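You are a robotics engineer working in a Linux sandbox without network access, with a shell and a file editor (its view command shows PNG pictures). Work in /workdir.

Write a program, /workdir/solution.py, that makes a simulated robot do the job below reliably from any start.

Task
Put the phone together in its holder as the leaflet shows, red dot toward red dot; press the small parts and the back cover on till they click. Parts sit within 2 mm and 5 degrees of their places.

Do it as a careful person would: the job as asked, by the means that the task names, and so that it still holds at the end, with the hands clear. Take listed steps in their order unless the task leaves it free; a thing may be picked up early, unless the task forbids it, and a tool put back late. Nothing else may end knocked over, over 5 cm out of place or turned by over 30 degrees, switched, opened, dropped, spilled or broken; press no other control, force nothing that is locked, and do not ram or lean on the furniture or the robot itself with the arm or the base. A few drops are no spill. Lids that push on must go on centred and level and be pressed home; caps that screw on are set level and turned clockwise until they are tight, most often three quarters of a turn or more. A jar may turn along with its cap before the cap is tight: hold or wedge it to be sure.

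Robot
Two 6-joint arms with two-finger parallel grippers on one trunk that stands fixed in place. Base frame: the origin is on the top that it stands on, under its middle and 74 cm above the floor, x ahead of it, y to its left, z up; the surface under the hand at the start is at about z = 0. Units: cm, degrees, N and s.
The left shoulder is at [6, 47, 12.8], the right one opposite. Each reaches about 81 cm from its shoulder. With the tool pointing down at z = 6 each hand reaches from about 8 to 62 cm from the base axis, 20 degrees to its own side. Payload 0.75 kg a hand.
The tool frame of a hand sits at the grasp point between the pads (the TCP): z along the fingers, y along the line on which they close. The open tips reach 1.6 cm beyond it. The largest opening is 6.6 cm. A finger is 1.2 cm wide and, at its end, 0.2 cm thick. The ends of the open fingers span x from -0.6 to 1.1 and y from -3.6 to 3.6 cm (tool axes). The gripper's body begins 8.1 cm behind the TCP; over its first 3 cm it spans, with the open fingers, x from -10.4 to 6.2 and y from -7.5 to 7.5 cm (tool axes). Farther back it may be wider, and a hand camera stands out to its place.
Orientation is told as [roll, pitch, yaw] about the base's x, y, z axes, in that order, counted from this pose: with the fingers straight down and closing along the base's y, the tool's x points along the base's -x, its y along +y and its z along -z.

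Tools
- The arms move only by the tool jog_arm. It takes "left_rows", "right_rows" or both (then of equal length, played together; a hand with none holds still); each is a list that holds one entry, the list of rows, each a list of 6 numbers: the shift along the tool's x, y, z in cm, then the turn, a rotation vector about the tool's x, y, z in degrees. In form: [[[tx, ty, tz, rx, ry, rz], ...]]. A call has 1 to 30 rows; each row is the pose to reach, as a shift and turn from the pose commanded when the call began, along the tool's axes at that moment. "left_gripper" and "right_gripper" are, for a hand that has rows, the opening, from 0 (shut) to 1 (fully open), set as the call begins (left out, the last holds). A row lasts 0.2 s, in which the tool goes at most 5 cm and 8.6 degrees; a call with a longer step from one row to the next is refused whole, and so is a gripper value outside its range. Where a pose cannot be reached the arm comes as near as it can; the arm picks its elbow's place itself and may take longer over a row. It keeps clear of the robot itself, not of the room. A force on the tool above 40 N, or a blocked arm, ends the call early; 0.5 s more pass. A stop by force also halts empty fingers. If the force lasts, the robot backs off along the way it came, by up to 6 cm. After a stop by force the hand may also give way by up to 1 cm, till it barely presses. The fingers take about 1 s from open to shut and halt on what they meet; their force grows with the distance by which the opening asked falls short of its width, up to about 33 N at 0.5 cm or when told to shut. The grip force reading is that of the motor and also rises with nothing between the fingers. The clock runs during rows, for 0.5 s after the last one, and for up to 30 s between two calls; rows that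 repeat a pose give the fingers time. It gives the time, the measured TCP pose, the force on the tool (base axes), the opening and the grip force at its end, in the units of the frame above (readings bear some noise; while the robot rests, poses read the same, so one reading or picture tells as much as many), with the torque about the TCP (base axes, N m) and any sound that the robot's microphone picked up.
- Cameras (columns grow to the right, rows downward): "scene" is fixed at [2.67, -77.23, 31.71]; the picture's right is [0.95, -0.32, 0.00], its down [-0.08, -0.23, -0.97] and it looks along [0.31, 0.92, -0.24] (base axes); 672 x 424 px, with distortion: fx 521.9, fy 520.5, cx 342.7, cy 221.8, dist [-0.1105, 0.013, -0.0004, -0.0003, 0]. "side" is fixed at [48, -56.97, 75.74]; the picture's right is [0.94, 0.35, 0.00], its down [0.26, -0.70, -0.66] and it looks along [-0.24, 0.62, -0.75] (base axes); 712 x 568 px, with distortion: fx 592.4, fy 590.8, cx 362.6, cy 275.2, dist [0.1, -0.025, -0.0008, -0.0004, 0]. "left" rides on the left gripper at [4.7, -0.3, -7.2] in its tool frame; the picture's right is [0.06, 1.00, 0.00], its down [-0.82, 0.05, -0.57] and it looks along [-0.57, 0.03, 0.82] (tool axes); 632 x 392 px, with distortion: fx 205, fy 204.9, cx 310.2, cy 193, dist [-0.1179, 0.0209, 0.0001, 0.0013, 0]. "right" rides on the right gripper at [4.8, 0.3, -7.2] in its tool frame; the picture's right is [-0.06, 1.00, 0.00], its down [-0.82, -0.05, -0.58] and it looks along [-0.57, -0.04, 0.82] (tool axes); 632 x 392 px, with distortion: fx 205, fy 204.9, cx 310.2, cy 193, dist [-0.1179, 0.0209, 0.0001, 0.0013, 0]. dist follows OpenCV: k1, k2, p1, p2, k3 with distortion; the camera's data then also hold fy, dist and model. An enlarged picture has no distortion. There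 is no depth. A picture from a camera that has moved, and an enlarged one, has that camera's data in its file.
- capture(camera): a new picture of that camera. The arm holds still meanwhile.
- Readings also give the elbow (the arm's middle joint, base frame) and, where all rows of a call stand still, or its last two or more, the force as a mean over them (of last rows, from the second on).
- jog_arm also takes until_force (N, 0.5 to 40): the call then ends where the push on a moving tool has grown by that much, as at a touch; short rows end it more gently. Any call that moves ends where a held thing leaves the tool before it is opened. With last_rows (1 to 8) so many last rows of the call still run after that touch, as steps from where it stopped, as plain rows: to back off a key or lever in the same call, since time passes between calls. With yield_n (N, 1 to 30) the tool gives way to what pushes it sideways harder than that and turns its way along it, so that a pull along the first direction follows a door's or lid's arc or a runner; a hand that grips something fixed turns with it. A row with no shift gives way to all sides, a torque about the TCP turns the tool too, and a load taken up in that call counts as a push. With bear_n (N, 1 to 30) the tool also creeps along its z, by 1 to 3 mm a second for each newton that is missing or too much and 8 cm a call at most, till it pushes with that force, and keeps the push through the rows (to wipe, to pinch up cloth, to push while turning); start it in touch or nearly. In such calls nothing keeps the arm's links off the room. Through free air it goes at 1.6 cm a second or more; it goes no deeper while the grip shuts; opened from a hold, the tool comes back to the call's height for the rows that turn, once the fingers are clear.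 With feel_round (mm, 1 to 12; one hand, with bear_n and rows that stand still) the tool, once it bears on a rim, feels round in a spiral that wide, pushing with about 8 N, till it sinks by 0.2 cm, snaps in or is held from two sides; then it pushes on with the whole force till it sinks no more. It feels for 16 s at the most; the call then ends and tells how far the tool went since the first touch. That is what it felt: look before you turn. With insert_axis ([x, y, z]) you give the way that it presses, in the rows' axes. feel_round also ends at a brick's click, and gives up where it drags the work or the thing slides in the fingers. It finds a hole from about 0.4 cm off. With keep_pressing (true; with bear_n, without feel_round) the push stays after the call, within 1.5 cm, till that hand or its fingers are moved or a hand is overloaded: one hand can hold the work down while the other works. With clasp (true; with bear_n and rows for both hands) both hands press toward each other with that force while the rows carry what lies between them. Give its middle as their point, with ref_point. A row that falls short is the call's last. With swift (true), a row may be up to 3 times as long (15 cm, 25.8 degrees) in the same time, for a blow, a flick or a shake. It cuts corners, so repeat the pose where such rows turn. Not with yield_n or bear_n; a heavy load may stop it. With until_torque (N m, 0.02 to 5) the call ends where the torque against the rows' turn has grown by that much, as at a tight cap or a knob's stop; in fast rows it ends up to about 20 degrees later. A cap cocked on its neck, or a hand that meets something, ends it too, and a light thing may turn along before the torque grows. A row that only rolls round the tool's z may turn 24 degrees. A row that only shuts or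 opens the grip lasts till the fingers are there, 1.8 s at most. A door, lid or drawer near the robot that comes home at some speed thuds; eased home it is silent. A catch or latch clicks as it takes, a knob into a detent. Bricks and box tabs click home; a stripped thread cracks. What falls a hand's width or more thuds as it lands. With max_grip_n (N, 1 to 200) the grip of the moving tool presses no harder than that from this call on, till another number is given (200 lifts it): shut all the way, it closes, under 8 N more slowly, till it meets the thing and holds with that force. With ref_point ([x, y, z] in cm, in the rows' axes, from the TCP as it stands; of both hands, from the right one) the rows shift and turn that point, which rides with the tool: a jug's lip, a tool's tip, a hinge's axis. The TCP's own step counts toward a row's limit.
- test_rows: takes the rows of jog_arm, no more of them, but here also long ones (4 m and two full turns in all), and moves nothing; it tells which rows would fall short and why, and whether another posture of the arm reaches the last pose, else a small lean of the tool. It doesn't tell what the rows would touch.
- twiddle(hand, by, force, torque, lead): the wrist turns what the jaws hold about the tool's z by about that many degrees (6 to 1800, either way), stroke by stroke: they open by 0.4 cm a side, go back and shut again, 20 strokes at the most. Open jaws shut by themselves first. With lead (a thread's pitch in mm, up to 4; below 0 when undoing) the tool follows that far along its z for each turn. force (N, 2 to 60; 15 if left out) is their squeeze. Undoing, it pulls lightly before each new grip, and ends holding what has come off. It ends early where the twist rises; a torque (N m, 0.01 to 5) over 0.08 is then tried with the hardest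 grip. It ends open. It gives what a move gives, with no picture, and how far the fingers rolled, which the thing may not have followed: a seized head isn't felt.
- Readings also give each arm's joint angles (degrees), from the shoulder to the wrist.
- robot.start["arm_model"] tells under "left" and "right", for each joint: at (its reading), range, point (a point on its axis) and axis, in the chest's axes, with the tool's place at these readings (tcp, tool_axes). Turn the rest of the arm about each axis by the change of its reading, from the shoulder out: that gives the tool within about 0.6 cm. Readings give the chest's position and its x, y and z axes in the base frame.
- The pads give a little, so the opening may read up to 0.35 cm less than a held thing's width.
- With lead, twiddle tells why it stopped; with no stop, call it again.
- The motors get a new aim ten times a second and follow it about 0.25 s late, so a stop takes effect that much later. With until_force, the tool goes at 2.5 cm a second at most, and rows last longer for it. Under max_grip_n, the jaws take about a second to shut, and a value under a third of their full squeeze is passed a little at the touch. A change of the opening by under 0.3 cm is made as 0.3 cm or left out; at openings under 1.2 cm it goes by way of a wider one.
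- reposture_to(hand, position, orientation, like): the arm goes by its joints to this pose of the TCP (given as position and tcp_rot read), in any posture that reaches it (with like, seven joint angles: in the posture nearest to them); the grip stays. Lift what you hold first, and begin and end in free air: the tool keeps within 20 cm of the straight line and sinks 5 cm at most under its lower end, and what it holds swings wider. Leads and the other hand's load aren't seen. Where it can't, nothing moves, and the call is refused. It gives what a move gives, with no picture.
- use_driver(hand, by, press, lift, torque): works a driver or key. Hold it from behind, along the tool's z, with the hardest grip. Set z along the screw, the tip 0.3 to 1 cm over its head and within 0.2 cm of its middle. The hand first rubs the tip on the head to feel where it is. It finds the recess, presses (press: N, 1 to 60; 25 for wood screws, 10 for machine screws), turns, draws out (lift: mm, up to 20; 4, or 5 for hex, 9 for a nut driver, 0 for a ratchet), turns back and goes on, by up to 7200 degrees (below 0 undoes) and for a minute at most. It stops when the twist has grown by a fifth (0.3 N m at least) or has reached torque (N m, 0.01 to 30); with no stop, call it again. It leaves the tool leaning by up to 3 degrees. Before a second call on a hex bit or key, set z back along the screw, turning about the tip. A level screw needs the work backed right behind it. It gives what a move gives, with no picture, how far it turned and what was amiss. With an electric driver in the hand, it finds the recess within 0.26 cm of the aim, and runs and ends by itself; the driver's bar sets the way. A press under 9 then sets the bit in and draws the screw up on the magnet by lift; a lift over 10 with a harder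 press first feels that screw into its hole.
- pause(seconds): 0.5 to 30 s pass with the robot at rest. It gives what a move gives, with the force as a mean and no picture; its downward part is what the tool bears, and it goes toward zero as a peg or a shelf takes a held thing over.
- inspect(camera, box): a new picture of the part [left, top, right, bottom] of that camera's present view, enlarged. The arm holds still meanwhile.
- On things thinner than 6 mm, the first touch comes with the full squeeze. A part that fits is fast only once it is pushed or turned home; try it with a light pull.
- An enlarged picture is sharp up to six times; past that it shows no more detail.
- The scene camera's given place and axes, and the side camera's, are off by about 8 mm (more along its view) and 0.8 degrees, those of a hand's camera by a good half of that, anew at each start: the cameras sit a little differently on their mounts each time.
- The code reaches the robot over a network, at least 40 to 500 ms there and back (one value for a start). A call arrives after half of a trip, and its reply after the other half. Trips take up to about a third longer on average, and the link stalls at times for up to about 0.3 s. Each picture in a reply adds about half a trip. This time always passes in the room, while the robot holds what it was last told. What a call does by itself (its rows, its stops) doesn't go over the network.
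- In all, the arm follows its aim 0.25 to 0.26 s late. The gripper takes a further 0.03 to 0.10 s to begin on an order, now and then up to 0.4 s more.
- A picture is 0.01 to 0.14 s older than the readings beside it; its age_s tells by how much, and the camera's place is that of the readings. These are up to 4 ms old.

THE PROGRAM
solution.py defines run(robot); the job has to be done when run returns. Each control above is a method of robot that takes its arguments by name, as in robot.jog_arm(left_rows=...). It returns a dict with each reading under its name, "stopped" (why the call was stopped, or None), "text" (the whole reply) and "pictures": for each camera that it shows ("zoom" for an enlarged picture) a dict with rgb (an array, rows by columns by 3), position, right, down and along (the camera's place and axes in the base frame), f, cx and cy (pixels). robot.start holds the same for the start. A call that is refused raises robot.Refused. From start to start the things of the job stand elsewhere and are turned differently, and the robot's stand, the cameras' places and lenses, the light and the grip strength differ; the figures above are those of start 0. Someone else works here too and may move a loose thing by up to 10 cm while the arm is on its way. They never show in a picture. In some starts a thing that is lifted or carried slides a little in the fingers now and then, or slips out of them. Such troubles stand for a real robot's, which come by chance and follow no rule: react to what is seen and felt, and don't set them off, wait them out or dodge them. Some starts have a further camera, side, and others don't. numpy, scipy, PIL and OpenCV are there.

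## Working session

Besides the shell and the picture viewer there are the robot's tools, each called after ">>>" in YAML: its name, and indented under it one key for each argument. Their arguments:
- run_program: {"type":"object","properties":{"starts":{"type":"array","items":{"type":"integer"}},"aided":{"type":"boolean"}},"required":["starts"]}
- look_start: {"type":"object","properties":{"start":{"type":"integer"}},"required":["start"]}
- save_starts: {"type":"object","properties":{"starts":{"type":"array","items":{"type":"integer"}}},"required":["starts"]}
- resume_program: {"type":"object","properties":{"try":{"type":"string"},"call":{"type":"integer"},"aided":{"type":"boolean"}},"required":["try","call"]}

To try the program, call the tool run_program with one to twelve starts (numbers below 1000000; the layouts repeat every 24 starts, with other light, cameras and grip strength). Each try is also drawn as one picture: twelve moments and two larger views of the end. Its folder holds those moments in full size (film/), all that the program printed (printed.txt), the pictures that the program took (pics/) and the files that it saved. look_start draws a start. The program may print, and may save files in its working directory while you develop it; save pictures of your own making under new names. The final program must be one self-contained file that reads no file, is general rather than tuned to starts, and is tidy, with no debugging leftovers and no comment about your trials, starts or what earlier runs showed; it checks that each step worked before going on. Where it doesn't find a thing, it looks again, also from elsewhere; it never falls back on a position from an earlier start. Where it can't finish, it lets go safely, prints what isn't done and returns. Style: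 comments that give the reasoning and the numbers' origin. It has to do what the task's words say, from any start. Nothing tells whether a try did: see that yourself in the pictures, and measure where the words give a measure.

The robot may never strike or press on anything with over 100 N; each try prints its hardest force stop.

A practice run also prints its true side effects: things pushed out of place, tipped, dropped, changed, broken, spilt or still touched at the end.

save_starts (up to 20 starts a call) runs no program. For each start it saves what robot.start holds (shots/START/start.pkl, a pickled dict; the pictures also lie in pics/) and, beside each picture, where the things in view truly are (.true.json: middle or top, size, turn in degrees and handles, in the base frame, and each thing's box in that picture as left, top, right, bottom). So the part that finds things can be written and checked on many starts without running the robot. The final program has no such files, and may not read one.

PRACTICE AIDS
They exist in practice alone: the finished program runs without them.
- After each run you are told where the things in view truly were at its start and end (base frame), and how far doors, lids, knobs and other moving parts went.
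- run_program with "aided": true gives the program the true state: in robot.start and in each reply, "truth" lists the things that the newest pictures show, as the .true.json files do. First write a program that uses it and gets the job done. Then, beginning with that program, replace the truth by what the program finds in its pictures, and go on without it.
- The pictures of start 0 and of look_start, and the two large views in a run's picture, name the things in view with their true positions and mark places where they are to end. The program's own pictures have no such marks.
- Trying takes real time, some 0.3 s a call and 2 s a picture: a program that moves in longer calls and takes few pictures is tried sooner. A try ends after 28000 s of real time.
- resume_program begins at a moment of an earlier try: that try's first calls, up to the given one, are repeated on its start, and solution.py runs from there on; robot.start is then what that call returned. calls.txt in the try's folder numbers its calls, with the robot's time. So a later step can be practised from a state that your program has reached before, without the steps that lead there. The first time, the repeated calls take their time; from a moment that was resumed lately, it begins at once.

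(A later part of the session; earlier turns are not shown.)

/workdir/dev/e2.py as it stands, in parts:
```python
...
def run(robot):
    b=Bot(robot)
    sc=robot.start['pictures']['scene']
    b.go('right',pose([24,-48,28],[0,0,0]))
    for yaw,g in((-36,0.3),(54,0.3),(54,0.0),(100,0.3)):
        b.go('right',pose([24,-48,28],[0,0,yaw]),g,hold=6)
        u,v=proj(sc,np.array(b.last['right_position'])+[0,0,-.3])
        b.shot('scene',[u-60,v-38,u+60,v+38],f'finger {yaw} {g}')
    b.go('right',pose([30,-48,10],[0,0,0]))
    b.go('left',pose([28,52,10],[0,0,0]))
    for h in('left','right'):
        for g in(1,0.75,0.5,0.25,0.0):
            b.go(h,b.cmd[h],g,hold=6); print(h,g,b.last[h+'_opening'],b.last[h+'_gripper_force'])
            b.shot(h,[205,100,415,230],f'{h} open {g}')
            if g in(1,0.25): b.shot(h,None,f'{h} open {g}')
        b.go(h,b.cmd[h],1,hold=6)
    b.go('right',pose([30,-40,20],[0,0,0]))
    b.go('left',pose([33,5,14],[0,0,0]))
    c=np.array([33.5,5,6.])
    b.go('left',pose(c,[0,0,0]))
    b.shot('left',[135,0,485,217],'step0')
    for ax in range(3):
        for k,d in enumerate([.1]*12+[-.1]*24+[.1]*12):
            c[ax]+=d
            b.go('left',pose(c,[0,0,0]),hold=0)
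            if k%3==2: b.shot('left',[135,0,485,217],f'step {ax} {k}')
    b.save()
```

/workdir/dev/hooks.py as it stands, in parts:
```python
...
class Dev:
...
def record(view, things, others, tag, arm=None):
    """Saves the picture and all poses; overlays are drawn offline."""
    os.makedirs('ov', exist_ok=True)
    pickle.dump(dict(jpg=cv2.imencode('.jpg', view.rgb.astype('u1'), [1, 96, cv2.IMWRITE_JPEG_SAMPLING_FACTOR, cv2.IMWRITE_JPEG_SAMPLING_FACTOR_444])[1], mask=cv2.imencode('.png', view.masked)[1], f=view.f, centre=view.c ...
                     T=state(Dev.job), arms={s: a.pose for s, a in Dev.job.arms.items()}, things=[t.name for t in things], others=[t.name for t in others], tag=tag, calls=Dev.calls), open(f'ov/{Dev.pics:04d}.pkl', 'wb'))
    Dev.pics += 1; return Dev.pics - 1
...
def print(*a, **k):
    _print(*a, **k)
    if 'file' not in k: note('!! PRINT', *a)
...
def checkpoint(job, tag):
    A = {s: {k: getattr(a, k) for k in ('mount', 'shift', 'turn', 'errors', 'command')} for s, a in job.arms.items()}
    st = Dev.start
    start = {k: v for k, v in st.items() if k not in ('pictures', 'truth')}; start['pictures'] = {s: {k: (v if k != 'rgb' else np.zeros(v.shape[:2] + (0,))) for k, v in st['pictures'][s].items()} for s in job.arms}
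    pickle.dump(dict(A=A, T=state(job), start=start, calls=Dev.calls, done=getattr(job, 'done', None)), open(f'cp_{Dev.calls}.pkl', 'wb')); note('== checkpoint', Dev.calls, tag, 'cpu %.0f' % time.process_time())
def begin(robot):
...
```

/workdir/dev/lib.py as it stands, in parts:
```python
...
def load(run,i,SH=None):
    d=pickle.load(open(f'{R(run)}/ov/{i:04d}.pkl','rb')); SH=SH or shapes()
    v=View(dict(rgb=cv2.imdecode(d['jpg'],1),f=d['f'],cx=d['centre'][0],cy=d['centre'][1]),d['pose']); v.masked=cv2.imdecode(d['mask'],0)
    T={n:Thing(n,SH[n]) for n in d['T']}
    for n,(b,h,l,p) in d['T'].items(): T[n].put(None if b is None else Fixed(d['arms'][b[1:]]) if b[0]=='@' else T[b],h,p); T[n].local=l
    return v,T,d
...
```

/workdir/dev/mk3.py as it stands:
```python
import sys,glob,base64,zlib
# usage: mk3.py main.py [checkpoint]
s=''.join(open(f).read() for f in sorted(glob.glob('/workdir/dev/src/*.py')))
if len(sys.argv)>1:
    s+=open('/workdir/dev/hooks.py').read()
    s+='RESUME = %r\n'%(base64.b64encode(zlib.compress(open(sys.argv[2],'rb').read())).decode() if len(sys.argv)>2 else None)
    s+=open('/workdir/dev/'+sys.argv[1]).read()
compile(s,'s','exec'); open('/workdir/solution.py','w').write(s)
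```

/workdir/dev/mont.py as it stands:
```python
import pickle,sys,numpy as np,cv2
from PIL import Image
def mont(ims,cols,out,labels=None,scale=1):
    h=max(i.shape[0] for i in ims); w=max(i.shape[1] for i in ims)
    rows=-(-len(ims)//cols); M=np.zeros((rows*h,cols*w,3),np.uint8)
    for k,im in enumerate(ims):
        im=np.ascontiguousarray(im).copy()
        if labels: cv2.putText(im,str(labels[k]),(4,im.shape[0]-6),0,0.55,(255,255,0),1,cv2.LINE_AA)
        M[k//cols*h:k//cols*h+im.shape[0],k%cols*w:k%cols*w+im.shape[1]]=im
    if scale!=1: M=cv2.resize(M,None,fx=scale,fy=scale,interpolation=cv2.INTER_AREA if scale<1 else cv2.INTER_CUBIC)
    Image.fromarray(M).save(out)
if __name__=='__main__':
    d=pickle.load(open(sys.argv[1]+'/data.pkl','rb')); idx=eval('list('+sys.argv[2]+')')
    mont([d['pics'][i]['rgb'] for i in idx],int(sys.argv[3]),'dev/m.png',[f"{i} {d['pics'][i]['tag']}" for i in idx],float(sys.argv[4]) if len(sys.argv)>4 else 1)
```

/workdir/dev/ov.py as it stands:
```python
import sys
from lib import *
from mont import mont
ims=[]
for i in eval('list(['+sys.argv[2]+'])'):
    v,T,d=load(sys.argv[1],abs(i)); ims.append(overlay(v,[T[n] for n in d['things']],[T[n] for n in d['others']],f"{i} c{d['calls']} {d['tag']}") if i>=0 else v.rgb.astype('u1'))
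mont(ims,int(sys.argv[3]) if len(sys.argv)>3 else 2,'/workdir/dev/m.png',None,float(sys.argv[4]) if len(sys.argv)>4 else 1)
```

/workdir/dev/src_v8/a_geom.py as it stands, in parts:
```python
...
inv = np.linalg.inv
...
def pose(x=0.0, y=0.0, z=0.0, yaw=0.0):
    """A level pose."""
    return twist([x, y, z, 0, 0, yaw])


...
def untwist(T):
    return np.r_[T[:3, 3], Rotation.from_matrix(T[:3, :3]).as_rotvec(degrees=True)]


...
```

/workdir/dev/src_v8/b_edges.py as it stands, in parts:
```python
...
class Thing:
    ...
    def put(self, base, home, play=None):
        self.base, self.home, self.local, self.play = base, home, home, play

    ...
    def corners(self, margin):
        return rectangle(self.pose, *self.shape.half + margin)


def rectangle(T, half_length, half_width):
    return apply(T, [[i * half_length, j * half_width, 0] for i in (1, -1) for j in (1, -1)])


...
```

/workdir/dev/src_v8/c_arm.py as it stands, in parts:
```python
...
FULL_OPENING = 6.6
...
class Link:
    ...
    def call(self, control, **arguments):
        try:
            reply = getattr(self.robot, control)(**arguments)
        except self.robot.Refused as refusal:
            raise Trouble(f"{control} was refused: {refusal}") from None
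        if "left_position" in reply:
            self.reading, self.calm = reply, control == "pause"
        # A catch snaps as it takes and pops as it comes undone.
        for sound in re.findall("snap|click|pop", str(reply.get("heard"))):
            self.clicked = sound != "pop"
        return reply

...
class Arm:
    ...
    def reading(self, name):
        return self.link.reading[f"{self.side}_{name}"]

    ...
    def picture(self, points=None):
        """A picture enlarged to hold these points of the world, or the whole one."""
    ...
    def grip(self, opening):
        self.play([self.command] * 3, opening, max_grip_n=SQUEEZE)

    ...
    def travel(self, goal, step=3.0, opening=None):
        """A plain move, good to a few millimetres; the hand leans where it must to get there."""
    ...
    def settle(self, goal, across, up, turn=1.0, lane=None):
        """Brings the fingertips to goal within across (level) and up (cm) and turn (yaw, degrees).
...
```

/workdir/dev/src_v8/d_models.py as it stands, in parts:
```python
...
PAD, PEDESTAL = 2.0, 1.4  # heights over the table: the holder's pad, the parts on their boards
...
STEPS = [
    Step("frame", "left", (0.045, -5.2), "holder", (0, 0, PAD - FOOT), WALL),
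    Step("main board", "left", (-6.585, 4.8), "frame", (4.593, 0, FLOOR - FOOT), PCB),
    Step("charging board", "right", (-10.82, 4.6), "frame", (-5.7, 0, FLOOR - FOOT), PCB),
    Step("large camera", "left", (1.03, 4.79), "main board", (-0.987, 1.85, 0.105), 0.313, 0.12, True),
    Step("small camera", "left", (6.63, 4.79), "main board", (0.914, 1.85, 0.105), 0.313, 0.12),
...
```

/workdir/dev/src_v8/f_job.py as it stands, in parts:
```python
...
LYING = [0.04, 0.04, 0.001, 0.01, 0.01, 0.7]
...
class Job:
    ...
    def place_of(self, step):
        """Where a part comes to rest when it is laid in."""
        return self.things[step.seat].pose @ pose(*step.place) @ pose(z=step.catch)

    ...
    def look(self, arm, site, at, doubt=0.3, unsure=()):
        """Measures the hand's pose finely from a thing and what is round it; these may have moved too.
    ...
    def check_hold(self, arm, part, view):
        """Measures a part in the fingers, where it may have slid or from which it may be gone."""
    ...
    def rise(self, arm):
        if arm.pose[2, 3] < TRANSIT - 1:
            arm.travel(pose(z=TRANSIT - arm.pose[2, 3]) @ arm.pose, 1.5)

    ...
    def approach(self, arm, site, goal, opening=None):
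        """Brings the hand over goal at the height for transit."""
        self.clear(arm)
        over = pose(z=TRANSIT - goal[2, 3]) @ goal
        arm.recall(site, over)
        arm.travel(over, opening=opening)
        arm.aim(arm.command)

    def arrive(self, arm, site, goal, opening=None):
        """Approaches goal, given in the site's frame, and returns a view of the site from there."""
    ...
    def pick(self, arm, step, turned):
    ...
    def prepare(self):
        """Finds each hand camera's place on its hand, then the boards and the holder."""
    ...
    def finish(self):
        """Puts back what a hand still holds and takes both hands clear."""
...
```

```bash
cd /workdir/runs; for s in 0 2 10; do echo == $s; cat 098_start$s/log.txt | grep -E "PRINT|OFFSETS|push|drag|REPLY|False" | cut -c1-230 | head -75; done
```

```text
== 0
[13 13s]   locate left left False 0 share 0.21 shift [-0.   -0.    0.06] turn [ 2.27 -3.39  0.  ]
[16 18s]   locate left holder False 1 share 0.79 shift [-0.   -0.   -0.36] turn [ 0.85 -4.43  0.06]
[20 25s]   locate right right False 2 share 0.29 shift [-0.    0.   -0.01] turn [-0.64 -1.37 -0.  ]
[23 30s]   locate right holder False 3 share 0.77 shift [0.   0.87 0.27] turn [-1.51 -1.68  2.08]
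[119 214s]   OFFSETS frame share 0.96 off [ 0.01 -0.01 -0.01  0.05  0.   -0.04]
[119 214s] !! PRINT frame 119
[192 302s]   OFFSETS main board share 0.79 off [-0.02  0.01 -0.01 -0.12  0.19 -0.01]
[192 302s] !! PRINT main board 192
[275 402s]   OFFSETS charging board share 0.89 off [ 0.02 -0.02 -0.    0.04 -0.12  0.1 ]
[275 402s] !! PRINT charging board 275
[330 467s]   OFFSETS large camera share 0.94 off [ 0.01 -0.    0.    0.03 -0.   -0.01]
[343 492s]    REPLY jog_arm None ['heard: snap']
[344 494s]      push True from [30.86  5.23  3.08] (-6 11 -18|4) (-6 11 -21|7) (-6 12 -23|9) (-5 14 -31|12) (-4 14 -28|-0)
[348 499s]   OFFSETS large camera share 0.98 off [-0.   -0.04 -0.01 -0.31 -0.11 -0.19]
[348 499s] !! PRINT large camera 348
[397 558s]   OFFSETS small camera share 1.00 off [-0.03  0.01  0.    0.04  0.04  0.02]
[417 618s]    REPLY jog_arm None ['heard: snap']
[418 619s]      push True from [30.84  3.42  3.13] (-9 11 -26|3) (-9 11 -29|6) (-9 13 -31|10) (-8 8 -41|16) (-7 10 -36|0)
[422 624s]   OFFSETS small camera share 1.00 off [-0.05 -0.01 -0.01 -0.05  0.28  0.  ]
[422 624s] !! PRINT small camera 422
[467 679s]   OFFSETS shield share 1.00 off [ 0.01 -0.02  0.02  0.48  0.01 -0.29]
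[485 717s]    REPLY jog_arm None ['heard: snap']
[486 718s]      push True from [27.37  4.58  2.93] (-7 -9 -18|4) (-7 -8 -22|10) (-6 -9 -22|11) (-4 -8 -24|15) (-3 -7 -29|16) (-4 -6 -27|2)
[490 724s]   OFFSETS shield share 1.00 off [ 0.01 -0.06 -0.01 -0.18  0.19 -0.11]
[490 724s] !! PRINT shield 490
[536 776s]   OFFSETS vibration motor share 1.00 off [0.02 0.   0.   0.   0.06 0.15]
[553 810s]    REPLY jog_arm None ['heard: snap']
[554 812s]      push True from [30.2  14.87  3.17] (1 -6 -17|7) (0 -14 -20|8) (0 -16 -22|10) (4 -14 -25|13) (10 -7 -13|0)
[558 817s]   OFFSETS vibration motor share 1.00 off [ 0.11 -0.01 -0.01 -0.06 -0.38  0.44]
[558 817s] !! PRINT vibration motor 558
[626 897s]   OFFSETS loudspeaker share 1.00 off [ 0.02  0.   -0.    0.05 -0.06 -0.33]
[655 953s]    REPLY jog_arm None ['heard: snap']
[656 955s]      push True from [27.17 14.73  3.27] (-3 -9 -25|4) (-7 -7 -30|10) (-7 -11 -37|12) (-6 0 23|0)
[665 966s]   OFFSETS loudspeaker share 1.00 off [ 0.1  -0.01 -0.02 -0.04 -0.49 -0.27]
[665 966s] !! PRINT loudspeaker 665
[715 1022s]   OFFSETS battery share 1.00 off [-0.01  0.01  0.   -0.84 -0.16 -0.35]
[715 1022s] !! PRINT battery 715
[742 1056s]    REPLY jog_arm stopped in row 13 (right hand): the held thing left the tool; the commanded pose is now the measured one ['stopped in row 13 (right hand): the held thing left the tool; the commanded pose is now the me
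[742 1056s] !! PRINT Trying again, since the right arm was stopped: stopped in row 13 (right hand): the held thing left the tool; the commanded pose is now the measured one.
[756 1076s]    REPLY reposture_to stopped (right hand): the arm was blocked (hand on something outside); the commanded pose is now the measured one ['stopped (right hand): the arm was blocked (hand on something outside); the comma
[756 1076s] !! PRINT Trying again, since the right arm was stopped: stopped (right hand): the arm was blocked (hand on something outside); the commanded pose is now the measured one.
[794 1142s]   settle False 15 calls [0.1  0.05] {'lane': 0.12} z -0.49 miss [ 0.   -0.06  0.35] [ 0.1  0.1 -0. ] F [-0.9, -3.0, 6.6]
[795 1144s]    REPLY jog_arm stopped in row 2 (right hand): the held thing left the tool; the commanded pose is now the measured one ['stopped in row 2 (right hand): the held thing left the tool; the commanded pose is now the meas
[795 1144s] !! PRINT Trying again, since the right arm was stopped: stopped in row 2 (right hand): the held thing left the tool; the commanded pose is now the measured one.
[828 1199s]   settle False 13 calls [0.1  0.05] {'lane': 0.12} z -0.60 miss [ 0.04 -0.05  0.4 ] [ 0.2 -0.  -0. ] F [0.8, -0.2, 6.5]
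[829 1201s] !! PRINT Trying again, since the connector strip was not caught by the fingers.
[861 1260s]   settle False 14 calls [0.1  0.05] {'lane': 0.12} z -0.74 miss [0.01 0.06 0.42] [ 0.1 -0.3  0. ] F [0.3, 1.0, 7.5]
[862 1262s] !! PRINT Trying again, since the connector strip was not caught by the fingers.
[900 1322s]   settle False 13 calls [0.1  0.05] {'lane': 0.12} z -0.79 miss [ 0.04 -0.02  0.44] [ 0.5 -0.  -0.1] F [1.8, 0.6, 4.3]
[901 1325s] !! PRINT Trying again, since the connector strip was not caught by the fingers.
[940 1386s]   settle False 13 calls [0.1  0.05] {'lane': 0.12} z -0.88 miss [ 0.11 -0.01  0.42] [ 0.4 -0.1 -0. ] F [1.3, 1.0, 4.6]
[941 1388s] !! PRINT Trying again, since the connector strip was not caught by the fingers.
[983 1453s]   settle False 13 calls [0.1  0.05] {'lane': 0.12} z -0.91 miss [ 0.07 -0.    0.44] [ 0.2 -0.  -0.1] F [-0.9, -3.4, 3.9]
[984 1455s] !! PRINT Trying again, since the connector strip was not caught by the fingers.
[984 1455s] !! PRINT GAVE UP the connector strip could not be put in
== 2
[13 12s]   locate left left False 0 share 0.27 shift [ 0.   -0.    0.04] turn [ 0.3   0.05 -0.  ]
[16 16s]   locate left holder False 1 share 0.77 shift [-0.    0.    0.07] turn [-0.07 -0.04  0.  ]
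[20 22s]   locate right right False 2 share 0.30 shift [-0.   0.   0.1] turn [-0.99 -1.1  -0.  ]
[23 26s]   locate right holder False 3 share 0.76 shift [0.05 0.37 0.23] turn [-1.8  -1.88  1.42]
[64 84s]    REPLY jog_arm stopped in row 11 (left hand): the held thing left the tool; the commanded pose is now the measured one ['stopped in row 11 (left hand): the held thing left the tool; the commanded pose is now the measure
[64 84s] !! PRINT Trying again, since the left arm was stopped: stopped in row 11 (left hand): the held thing left the tool; the commanded pose is now the measured one.
[69 88s] !! PRINT Trying again, since the frame slipped out of the fingers.
[114 167s]   settle False 18 calls [0.1  0.06] {'lane': 0.06} z 2.17 miss [0.02 0.04 0.09] [-0.6  0.9  0.1] F [-0.1, 2.4, 4.9]
[170 265s]   OFFSETS frame share 0.97 off [ 0.   -0.01 -0.02 -0.01 -0.01  0.05]
[170 265s] !! PRINT frame 170
[215 313s]   OFFSETS main board share 0.67 off [-0.02  0.03 -0.02 -0.09  0.39  0.19]
[215 313s] !! PRINT main board 215
[262 363s]   OFFSETS charging board share 0.84 off [ 0.02  0.02 -0.   -0.39  0.1   0.46]
[262 363s] !! PRINT charging board 262
[319 419s]   OFFSETS large camera share 1.00 off [-0.01 -0.01  0.    0.03 -0.04  0.14]
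[330 438s]    REPLY jog_arm None ['heard: snap']
[331 439s]      push True from [30.99  0.    3.09] (-6 10 -21|5) (-6 10 -23|6) (-6 10 -29|12) (-3 7 -34|15) (-3 7 -33|1)
[335 443s]   OFFSETS large camera share 1.00 off [-0.   -0.04 -0.01 -0.35 -0.08  0.01]
[335 443s] !! PRINT large camera 335
[421 542s]   OFFSETS small camera share 1.00 off [ 0.01 -0.02 -0.    0.    0.06  0.03]
[432 560s]    REPLY jog_arm None ['heard: snap']
[433 561s]      push True from [30.95 -1.9   3.  ] (-3 1 -12|5) (-3 2 -15|8) (2 0 -22|14) (3 -1 -19|0)
[437 566s]   OFFSETS small camera share 1.00 off [-0.05 -0.01 -0.01 -0.04  0.29 -0.05]
[437 566s] !! PRINT small camera 437
[515 643s]   OFFSETS shield share 1.00 off [ 0.01 -0.01  0.02  0.37  0.14 -1.38]
[528 672s]    REPLY jog_arm None ['heard: snap']
[529 673s]      push True from [27.51 -0.61  2.96] (-4 -10 -23|5) (-4 -11 -25|7) (-3 -10 -28|11) (-4 -12 -29|13) (-3 -7 -33|17) (-5 -10 -31|1)
[533 678s]   OFFSETS shield share 1.00 off [ 0.01 -0.06 -0.01 -0.22  0.13 -1.21]
[533 678s] !! PRINT shield 533
[581 725s]   OFFSETS vibration motor share 1.00 off [ 0.02 -0.01  0.   -0.01  0.18  0.35]
[594 754s]    REPLY jog_arm None ['heard: snap']
[595 755s]      push True from [30.82  9.56  3.14] (-1 -7 -19|4) (-1 -9 -23|8) (0 -9 -25|11) (0 -6 -31|14) (-10 -19 -24|-1)
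[599 760s]   OFFSETS vibration motor share 1.00 off [ 0.08 -0.   -0.01  0.03 -0.27  0.11]
[599 760s] !! PRINT vibration motor 599
[675 828s]   OFFSETS loudspeaker share 1.00 off [-0.01  0.03  0.01 -0.01  0.09  0.35]
[686 844s]    REPLY jog_arm None ['heard: snap']
[687 845s]      push True from [27.83  9.66  3.04] (0 -9 -11|4) (1 -8 -14|10) (2 -7 -16|13) (0 -5 -28|15) (-4 -13 0|-1)
[691 850s]   OFFSETS loudspeaker share 0.98 off [ 0.07  0.   -0.01  0.06 -0.23  0.46]
[691 850s] !! PRINT loudspeaker 691
[763 918s]   OFFSETS battery share 1.00 off [ 0.    0.04  0.01 -0.54  0.04  0.24]
[763 918s] !! PRINT battery 763
[876 1077s]   OFFSETS connector strip share 0.99 off [ 0.01 -0.02 -0.    0.02  0.09 -0.03]
[936 1198s]    REPLY jog_arm None ['heard: snap']
[937 1199s]      push True from [29.46  5.89  3.31] (0 9 -10|3) (0 11 -14|7) (-4 12 -18|8) (-4 12 -19|10) (-4 6 -25|13) (-3 11 -20|-1)
[948 1214s]   OFFSETS connector strip share 0.96 off [ 0.04 -0.04 -0.02 -0.01 -0.96  0.45]
[948 1214s] !! PRINT connector strip 948
[1027 1321s]   OFFSETS back cover share 0.93 off [ 0.02  0.   -0.02  0.08 -0.03 -0.1 ]
[1047 1356s]    REPLY jog_arm None ['heard: snap']
[1048 1357s]      push True from [29.22  3.5   3.24] (0 -1 -7|5) (1 -2 -9|9) (1 -2 -11|15) (1 -2 -11|16) (1 -3 -11|17) (2 -1 -12|22) (2 -1 -12|21) (-2 1 -21|26) (-4 -4 -11|-1)
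[1052 1361s]   OFFSETS back cover share 0.90 off [ 0.02 -0.03 -0.09 -0.36 -0.35 -0.25]
[1052 1361s] !! PRINT back cover 1052
== 10
[13 12s]   locate left left False 0 share 0.18 shift [0.   0.   0.05] turn [-1.78  1.97  0.  ]
[16 16s]   locate left holder False 1 share 0.78 shift [ 0.    0.   -0.16] turn [-1.51  2.93  0.02]
[20 23s]   locate right right False 2 share 0.29 shift [ 0.   -0.    0.39] turn [ 2.35  1.32 -0.  ]
[23 27s]   locate right holder False 3 share 0.81 shift [0.26 0.01 0.49] turn [1.6  2.65 1.68]
[124 193s]   OFFSETS frame share 0.97 off [-0.    0.01 -0.01  0.08  0.01 -0.02]
[124 193s] !! PRINT frame 124
[176 251s]   OFFSETS main board share 0.76 off [-0.02  0.01 -0.01  0.13  0.2  -0.16]
[176 251s] !! PRINT main board 176
[300 380s]   OFFSETS charging board share 0.92 off [-0.03 -0.01 -0.    0.06 -0.35 -0.15]
[300 380s] !! PRINT charging board 300
[346 434s]   OFFSETS large camera share 1.00 off [ 0.   -0.01  0.    0.1  -0.01  0.03]
[362 474s]    REPLY jog_arm None ['heard: snap']
[363 475s]      push True from [26.09 -0.2   3.11] (-2 3 -20|4) (-2 3 -24|11) (-2 1 -24|12) (-7 0 -29|15) (-6 4 -28|1)
[367 480s]   OFFSETS large camera share 1.00 off [-0.   -0.04 -0.01 -0.32 -0.09 -0.12]
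[367 480s] !! PRINT large camera 367
[437 568s]   OFFSETS small camera share 1.00 off [ 0.01 -0.02  0.   -0.02 -0.03  0.2 ]
[452 607s]    REPLY jog_arm None ['heard: snap']
[453 608s]      push True from [26.01 -2.02  3.11] (1 10 -16|2) (0 8 -21|11) (-2 11 -21|9) (-2 6 -30|12) (2 14 -29|0)
[457 613s]   OFFSETS small camera share 1.00 off [-0.06 -0.01 -0.01 -0.08  0.25  0.21]
[457 613s] !! PRINT small camera 457
[512 668s]   OFFSETS shield share 1.00 off [-0.02 -0.04  0.02  0.41 -0.02  0.12]
[527 704s]    REPLY jog_arm None ['heard: snap']
[528 705s]      push True from [22.52 -0.92  2.97] (0 -3 -18|4) (-1 -4 -20|7) (-1 -4 -21|10) (-2 -5 -25|14) (1 -2 -31|17) (-3 -12 -29|-0)
[532 710s]   OFFSETS shield share 1.00 off [ 0.   -0.05 -0.01 -0.27  0.17  0.45]
[532 710s] !! PRINT shield 532
[579 758s]   OFFSETS vibration motor share 1.00 off [ 0.02 -0.    0.    0.04  0.01 -0.2 ]
[587 771s]    REPLY jog_arm None ['heard: snap']
[588 772s]      push True from [25.51  9.43  3.01] (-1 -6 -15|8) (-3 -12 -20|7) (-1 -8 6|-1)
[592 777s]   OFFSETS vibration motor share 1.00 off [ 0.06 -0.01 -0.01 -0.04 -0.45 -0.7 ]
[592 777s] !! PRINT vibration motor 592
[676 879s]   OFFSETS loudspeaker share 1.00 off [ 0.02 -0.01 -0.   -0.01 -0.11  0.03]
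[692 910s]    REPLY jog_arm None ['heard: snap']
[693 912s]      push True from [22.48  9.38  2.99] (5 -2 -9|7) (4 -6 -10|9) (1 -2 -23|14) (-1 -12 -11|-0)
[697 917s]   OFFSETS loudspeaker share 1.00 off [ 0.06 -0.01 -0.02 -0.06 -0.53  0.17]
[697 917s] !! PRINT loudspeaker 697
[765 984s]   OFFSETS battery share 1.00 off [-0.01 -0.03  0.01 -0.85 -0.06  0.05]
[765 984s] !! PRINT battery 765
[838 1065s]    REPLY reposture_to stopped (right hand): the held thing left the tool; the commanded pose is now the measured one ['stopped (right hand): the held thing left the tool; the commanded pose is now the measured one']
[838 1065s] !! PRINT Trying again, since the right arm was stopped: stopped (right hand): the held thing left the tool; the commanded pose is now the measured one.
[874 1124s]   settle False 16 calls [0.1  0.05] {'lane': 0.12} z 2.39 miss [0.04 0.   0.24] [0.2 0.  0.1] F [-1.9, -5.1, 3.1]
[880 1136s] !! PRINT Trying again, since the connector strip slipped out of the fingers.
[916 1192s]   settle False 15 calls [0.1  0.05] {'lane': 0.12} z 2.39 miss [0.02 0.02 0.14] [0.1 0.3 0. ] F [-0.1, 0.0, 5.3]
[919 1195s] !! PRINT Trying again, since the right hand lost sight of the connector strip.
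[964 1260s]   settle False 15 calls [0.1  0.05] {'lane': 0.12} z 2.30 miss [ 0.01 -0.01  0.11] [ 0.2  0.4 -0. ] F [-0.3, -0.1, 3.1]
[965 1262s] !! PRINT Trying again, since the connector strip was not caught by the fingers.
[996 1293s]   settle False 14 calls [0.1  0.08] {} z 1.72 miss [0.05 0.14 0.44] [-0.3 -0.5 -0. ] F [1.5, 6.1, 9.0]
[1009 1320s]   settle False 13 calls [0.1  0.05] {'lane': 0.12} z 1.35 miss [0.   0.06 0.8 ] [-0.1  0.1 -0. ] F [0.5, 4.1, 6.5]
[1010 1322s] !! PRINT Trying again, since the connector strip was not caught by the fingers.
[1043 1355s]   settle False 15 calls [0.1  0.08] {} z 1.85 miss [0.03 0.06 0.16] [-0.1 -0.2 -0. ] F [-1.2, -0.2, 5.1]
[1056 1385s]   settle False 13 calls [0.1  0.05] {'lane': 0.12} z 1.47 miss [-0.01  0.02  0.53] [-0.  0.  0.] F [-0.5, -1.3, 4.4]
[1057 1387s] !! PRINT Trying again, since the connector strip was not caught by the fingers.
[1092 1443s]   settle False 15 calls [0.1  0.05] {'lane': 0.12} z 1.41 miss [-0.    0.01  0.24] [ 0.2  0.1 -0. ] F [-0.7, -1.7, 4.1]
[1093 1445s] !! PRINT Trying again, since the connector strip was not caught by the fingers.
[1131 1515s]   settle False 19 calls [0.1  0.05] {'lane': 0.12} z 1.33 miss [ 0.02 -0.03  0.25] [0.2 0.  0. ] F [0.8, 1.3, 8.0]
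[1162 1547s]   OFFSETS connector strip share 0.87 off [ 0.    0.03 -0.02 -0.07 -0.93 -0.17]
[1214 1649s]      push False from [24.31  5.8   3.35] (-8 18 -21|2) (-9 19 -24|6) (-11 21 -25|10) (-11 21 -25|12) (-11 22 -28|16) (-11 20 -28|17) (-12 18 -28|18) (-11 18 -29|24) (-12 18 -29|24) (-13 18 -30|26) (-14 18 -30|32) (-5 
[1225 1666s]   OFFSETS connector strip share 0.87 off [-0.02  0.04 -0.03 -0.21 -0.99 -0.12]
[1284 1783s]      push False from [24.37  5.75  3.34] (-2 10 -22|2) (-3 12 -24|4) (-4 13 -26|9) (-5 15 -27|9) (-6 16 -27|12) (-7 15 -28|16) (-8 15 -29|20) (-8 14 -29|24) (-9 14 -30|25) (-10 16 -29|25) (-10 18 -30|30) (-3 22 -20|-2
[1295 1800s]   OFFSETS connector strip share 0.89 off [-0.16  0.02 -0.19 -2.31  1.08  0.01]
[1311 1828s]      drag (array([-0.02, -0.16]), 3) from [24.36  4.55  2.82] (0 -7 -14|6) (0 -8 -15|8) (-1 -10 -12|7) (-3 -18 -14|7) (-4 -27 -12|8) (-5 -31 -12|1)
[1315 1833s]   OFFSETS connector strip share 0.83 off [-0.03 -0.05 -0.01 -0.07 -0.16 -0.12]
[1371 1950s]      push False from [24.26  5.78  3.35] (-5 8 -23|3) (-7 7 -25|6) (-8 8 -26|8) (-8 10 -27|11) (-9 9 -28|15) (-8 10 -28|16) (-8 13 -29|17) (-9 14 -29|21) (-9 14 -30|23) (-10 14 -30|28) (-11 14 -31|31) (2 15 -21|-2)
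[1382 1967s]   OFFSETS connector strip share 0.85 off [-0.03 -0.06 -0.02 -0.03 -1.15 -0.36]
[1433 2063s]      push False from [24.2   5.84  3.36] (-7 9 -21|2) (-8 9 -22|6) (-8 10 -24|9) (-8 10 -25|13) (-8 9 -26|16) (-8 8 -26|18) (-7 9 -28|20) (-8 9 -28|22) (-8 10 -28|25) (-9 10 -29|27) (-9 10 -29|29) (-6 9 -20|-1)
[1444 2080s]   OFFSETS connector strip share 0.89 off [-0.04 -0.06 -0.03 -0.1  -1.08 -0.04]
[1461 2109s]      drag (array([ 0.06, -0.04]), 3) from [24.27  4.36  2.96] (0 -11 -18|9) (0 -9 -17|8) (0 -9 -17|8) (0 -8 -17|8) (1 -8 -17|7) (1 -8 -18|8) (1 -16 -20|7) (1 -22 -19|6) (-1 -28 -16|0)
[1465 2114s]   OFFSETS connector strip share 0.81 off [ 0.05 -0.08 -0.01 -0.15 -0.28  0.17]
[1517 2208s]      push False from [24.23  5.68  3.35] (-7 13 -27|2) (-9 12 -29|6) (-9 12 -31|10) (-11 10 -32|13) (-12 10 -32|14) (-12 13 -30|17) (-11 14 -30|20) (-11 13 -30|24) (-13 12 -31|27) (-13 12 -31|30) (-13 11 -31|33) (0 7 
[1521 2217s] !! PRINT Trying again, since the connector strip does not go into its place.
[1521 2217s] !! PRINT GAVE UP the connector strip could not be put in
```

```bash
cd /workdir; ls shots/0 shots/0/pics; python3 -c "
import json
d=json.load(open('shots/0/pics/000_right.true.json')) if True else 0
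print(json.dumps(d,indent=0)[:2500].replace('\n',' '))"; ls runs | tail -30 | tr '\n' ' '
```

```text
shots/0:
pics
start.pkl

shots/0/pics:
000_left.json
000_left.png
000_left.true.json
000_right.json
000_right.png
000_right.true.json
000_scene.json
000_scene.png
000_scene.true.json
000_side.json
000_side.png
000_side.true.json
{ "time_s": 0.0, "things": [ { "name": "phone frame", "centre": [ 28.1, 29.3, 1.8 ], "size": [ 14.0, 6.4, 0.8 ], "yaw": -79.0, "tilt": 0, "foot_top_z": [ 1.4, 2.3 ], "box": [ 587, 27, 660, 101 ] }, { "name": "main board", "centre": [ 36.6, 37.7, 1.5 ], "size": [ 4.3, 5.9, 0.3 ], "yaw": -79.0, "tilt": 0, "foot_top_z": [ 1.4, 1.7 ] }, { "name": "charging board", "centre": [ 33.8, -10.2, 1.6 ], "size": [ 2.1, 5.9, 0.4 ], "yaw": -84.0, "tilt": 0, "foot_top_z": [ 1.4, 1.8 ], "box": [ 335, 86, 354, 133 ] }, { "name": "phone battery", "centre": [ 25.6, -30.5, 1.6 ], "size": [ 6.5, 5.9, 0.4 ], "yaw": -84.0, "tilt": 0, "foot_top_z": [ 1.4, 1.8 ], "box": [ 138, 17, 215, 87 ] }, { "name": "large camera", "centre": [ 38.1, 30.3, 1.6 ], "size": [ 1.6, 1.6, 0.4 ], "yaw": -79.0, "tilt": 0, "foot_top_z": [ 1.4, 1.8 ], "box": [ 594, 132, 619, 146 ] }, { "name": "small camera", "centre": [ 39.1, 24.8, 1.6 ], "size": [ 1.3, 1.3, 0.4 ], "yaw": -79.0, "tilt": 0, "foot_top_z": [ 1.4, 1.8 ], "box": [ 556, 141, 571, 152 ] }, { "name": "loudspeaker", "centre": [ 32.0, -15.8, 1.6 ], "size": [ 1.6, 1.5, 0.4 ], "yaw": -84.0, "tilt": 0, "foot_top_z": [ 1.4, 1.8 ], "box": [ 293, 90, 308, 105 ] }, { "name": "vibration motor", "centre": [ 36.8, -15.3, 1.6 ], "size": [ 1.6, 1.0, 0.3 ], "yaw": -84.0, "tilt": 0, "foot_top_z": [ 1.4, 1.7 ], "box": [ 300, 129, 313, 137 ] }, { "name": "board shield", "centre": [ 37.8, -25.9, 1.4 ], "size": [ 3.2, 2.2, 0.3 ], "yaw": -84.0, "tilt": 0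, "foot_top_z": [ 1.3, 1.5 ], "box": [ 222, 134, 249, 152 ] }, { "name": "connector strip", "centre": [ 33.0, -26.3, 1.3 ], "size": [ 8.7, 1.0, 0.3 ], "yaw": -84.0, "tilt": 0, "foot_top_z": [ 1.2, 1.5 ], "box": [ 194, 101, 256, 120 ] }, { "name": "back cover", "centre": [ 24.2, -16.8, 1.5 ], "size": [ 14.0, 6.4, 0.3 ], "yaw": -84.0, "tilt": 0, "foot_top_z": [ 1.3, 1.6 ], "box": [ 218, -17, 353, 69 ] }, { "name": "blue parts board", "centre": [ 30.3, -21.4, 0.7 ], "size": [ 27.0, 20.0, 1.4 ], "yaw": -84.0, "tilt": 0, "foot_top_z": [ 0.0, 1.4 ], "box": [ 127, -17, 366, 166 ] }, { "name": "blue parts board", "centre": [ 33.2, 30.4, 0.7 ], "size": [ 21.0, 20.0, 1.4 ], "yaw": -79.0, "tilt": 0, "foot_top_z": [ 0.0, 1.4 ], "box": [ 512, 4, 666, 175 ] }, { "name": "leaflet", "centre": [ 62.0, 4.0, 13.3 ], "size": [ 42.0, 19.3, 26.5 ], "yaw": -87.0, "tilt": 0, "foot_top_z": [ 0.0, 26.5 ], "box": [ 301, 210, 509, 395 ] } ] }
077_start0 078_start0 079_start0 080_start0 081_start0 082_start0 082_start1 082_start2 082_start3 082_start4 082_start5 083_start0 084_start0 085_start0 086_start0 087_start0 088_start0 089_start0 090_start1 091_start1 092_start1 093_start1 094_start1 095_start1 096_start1 097_start1 098_start0 098_start10 098_start2 098_start3 
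```

```bash
cd /workdir/dev; python3 ov.py 98_10 "172,175,-179,-181,-187,-226" 2 1
```

```text
(no output)
```

View /workdir/dev/m.png

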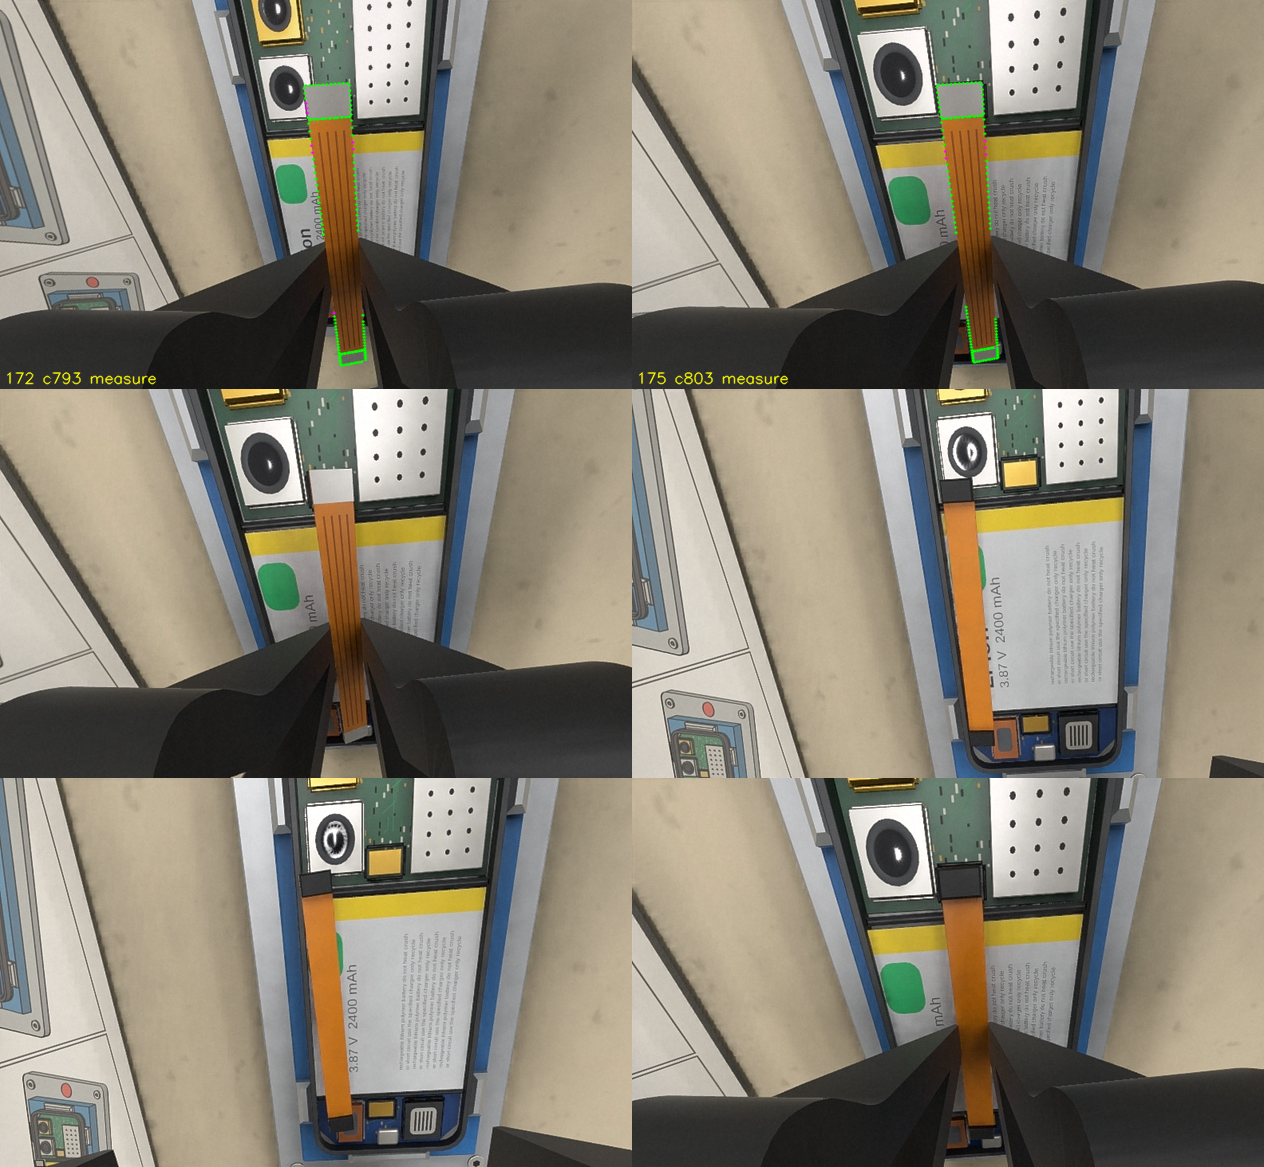

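```bash
cd /workdir/dev; cat > r3.py <<'EOF'
def truth_of(reply, name):
    tr = reply.get('truth') or []
    if isinstance(tr, dict): tr = tr.get('things', [])
    return [(t['name'], t['centre'], t['yaw'], t['tilt'], t['foot_top_z']) for t in tr if name is None or name in t['name']]
def run(robot):
    global SQUEEZE
    job=begin(robot); job.prepare(); job.rehearse=lambda *a: None
    rng=np.random.default_rng(int(abs(robot.start['left_position'][0]*100+robot.start['right_position'][1]*1000)))
    live=list(STEPS); events=0; cycles=0
    for rnd in range(8):
        for step in [s for s in live if s.board=='right']+[s for s in live if s.board=='left']:
            if Dev.calls>1900 or cycles>=22 and not events: break
            if rnd%2 and step.name in ('frame','back cover'): continue
            arm,part,site=job.arms[step.board],job.things[step.name],job.things[step.board]
            SQUEEZE=int(rng.choice([6,15])); phase='pick'; cycles+=1
            try:
                job.pick(arm,step,step.turned); h0=part.home; phase='out'
                job.approach(arm,job.holder,job.place_of(step)@inv(part.local))
                job.check_hold(arm,part,arm.picture(part.corners(1.0))); o1=untwist(inv(h0)@part.local); part.home=part.local; phase='back'
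                hand=pose(*step.slot,PEDESTAL+0.12)@inv(part.local)
                job.arrive(arm,site,hand)
                job.check_hold(arm,part,arm.picture(part.corners(1.0))); o2=untwist(inv(h0)@part.local)
                hand=pose(*step.slot,PEDESTAL+0.12)@inv(part.local); phase='down'
                arm.travel(site.pose@pose(z=1)@hand,1.5); job.look(arm,site,part); arm.settle(site.pose@hand,0.1,0.1)
                arm.grip(FULL_OPENING); part.put(site,pose(*step.slot,PEDESTAL),LYING); 
                if arm.reading('opening')-2*part.shape.half[1-step.turned]<0.5: arm.settle(pose(z=0.9)@site.pose@hand,0.1,0.1,lane=0.07)
                job.rise(arm)
                big=np.abs(o2[:3]).max()>0.07 or np.abs(o2[3:]).max()>2.5; events+=big
                print('CYCLE',step.name,SQUEEZE,'SLID' if big else 'ok',o1,o2)
            except Trouble as t:
                at=arm.pose; events+=1; live.remove(step)
                print('DROP',step.name,SQUEEZE,phase,'call',Dev.calls,'hand',at[:3,3],'open',arm.reading('opening'),str(t)[:90])
                try:
                    job.link.call('pause',seconds=1.0); job.rise(arm)
                    if part.base is arm: part.put(None,part.pose)
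                    arm.grip(FULL_OPENING)
                    arm.travel(pose(min(at[0,3],job.holder.home[0,3]+6),at[1,3],15,-90*arm.sign))
                    v=arm.picture(); i=record(v,[],[],'whole '+step.name)
                    r=job.link.call('capture',camera=arm.side); tr=truth_of(r,step.name)
                    c=tr[0][1] if tr else at[:3,3]
                    j=record(arm.picture(rectangle(pose(*at[:2,3]),9,9)),[],[],'wide '+step.name)
                    k=record(arm.picture(rectangle(pose(*c),*[part.shape.half.max()+2]*2)),[],[],'close '+step.name)
                    print('LANDED',step.name,tr,'pics',i,j,k); part.put(None,pose(*c))
                    checkpoint(job,'landed '+step.name)
                except Trouble as t: print('  further',t)
    job.finish()
EOF
python3 mk3.py r3.py
```

```text
(no output)
```

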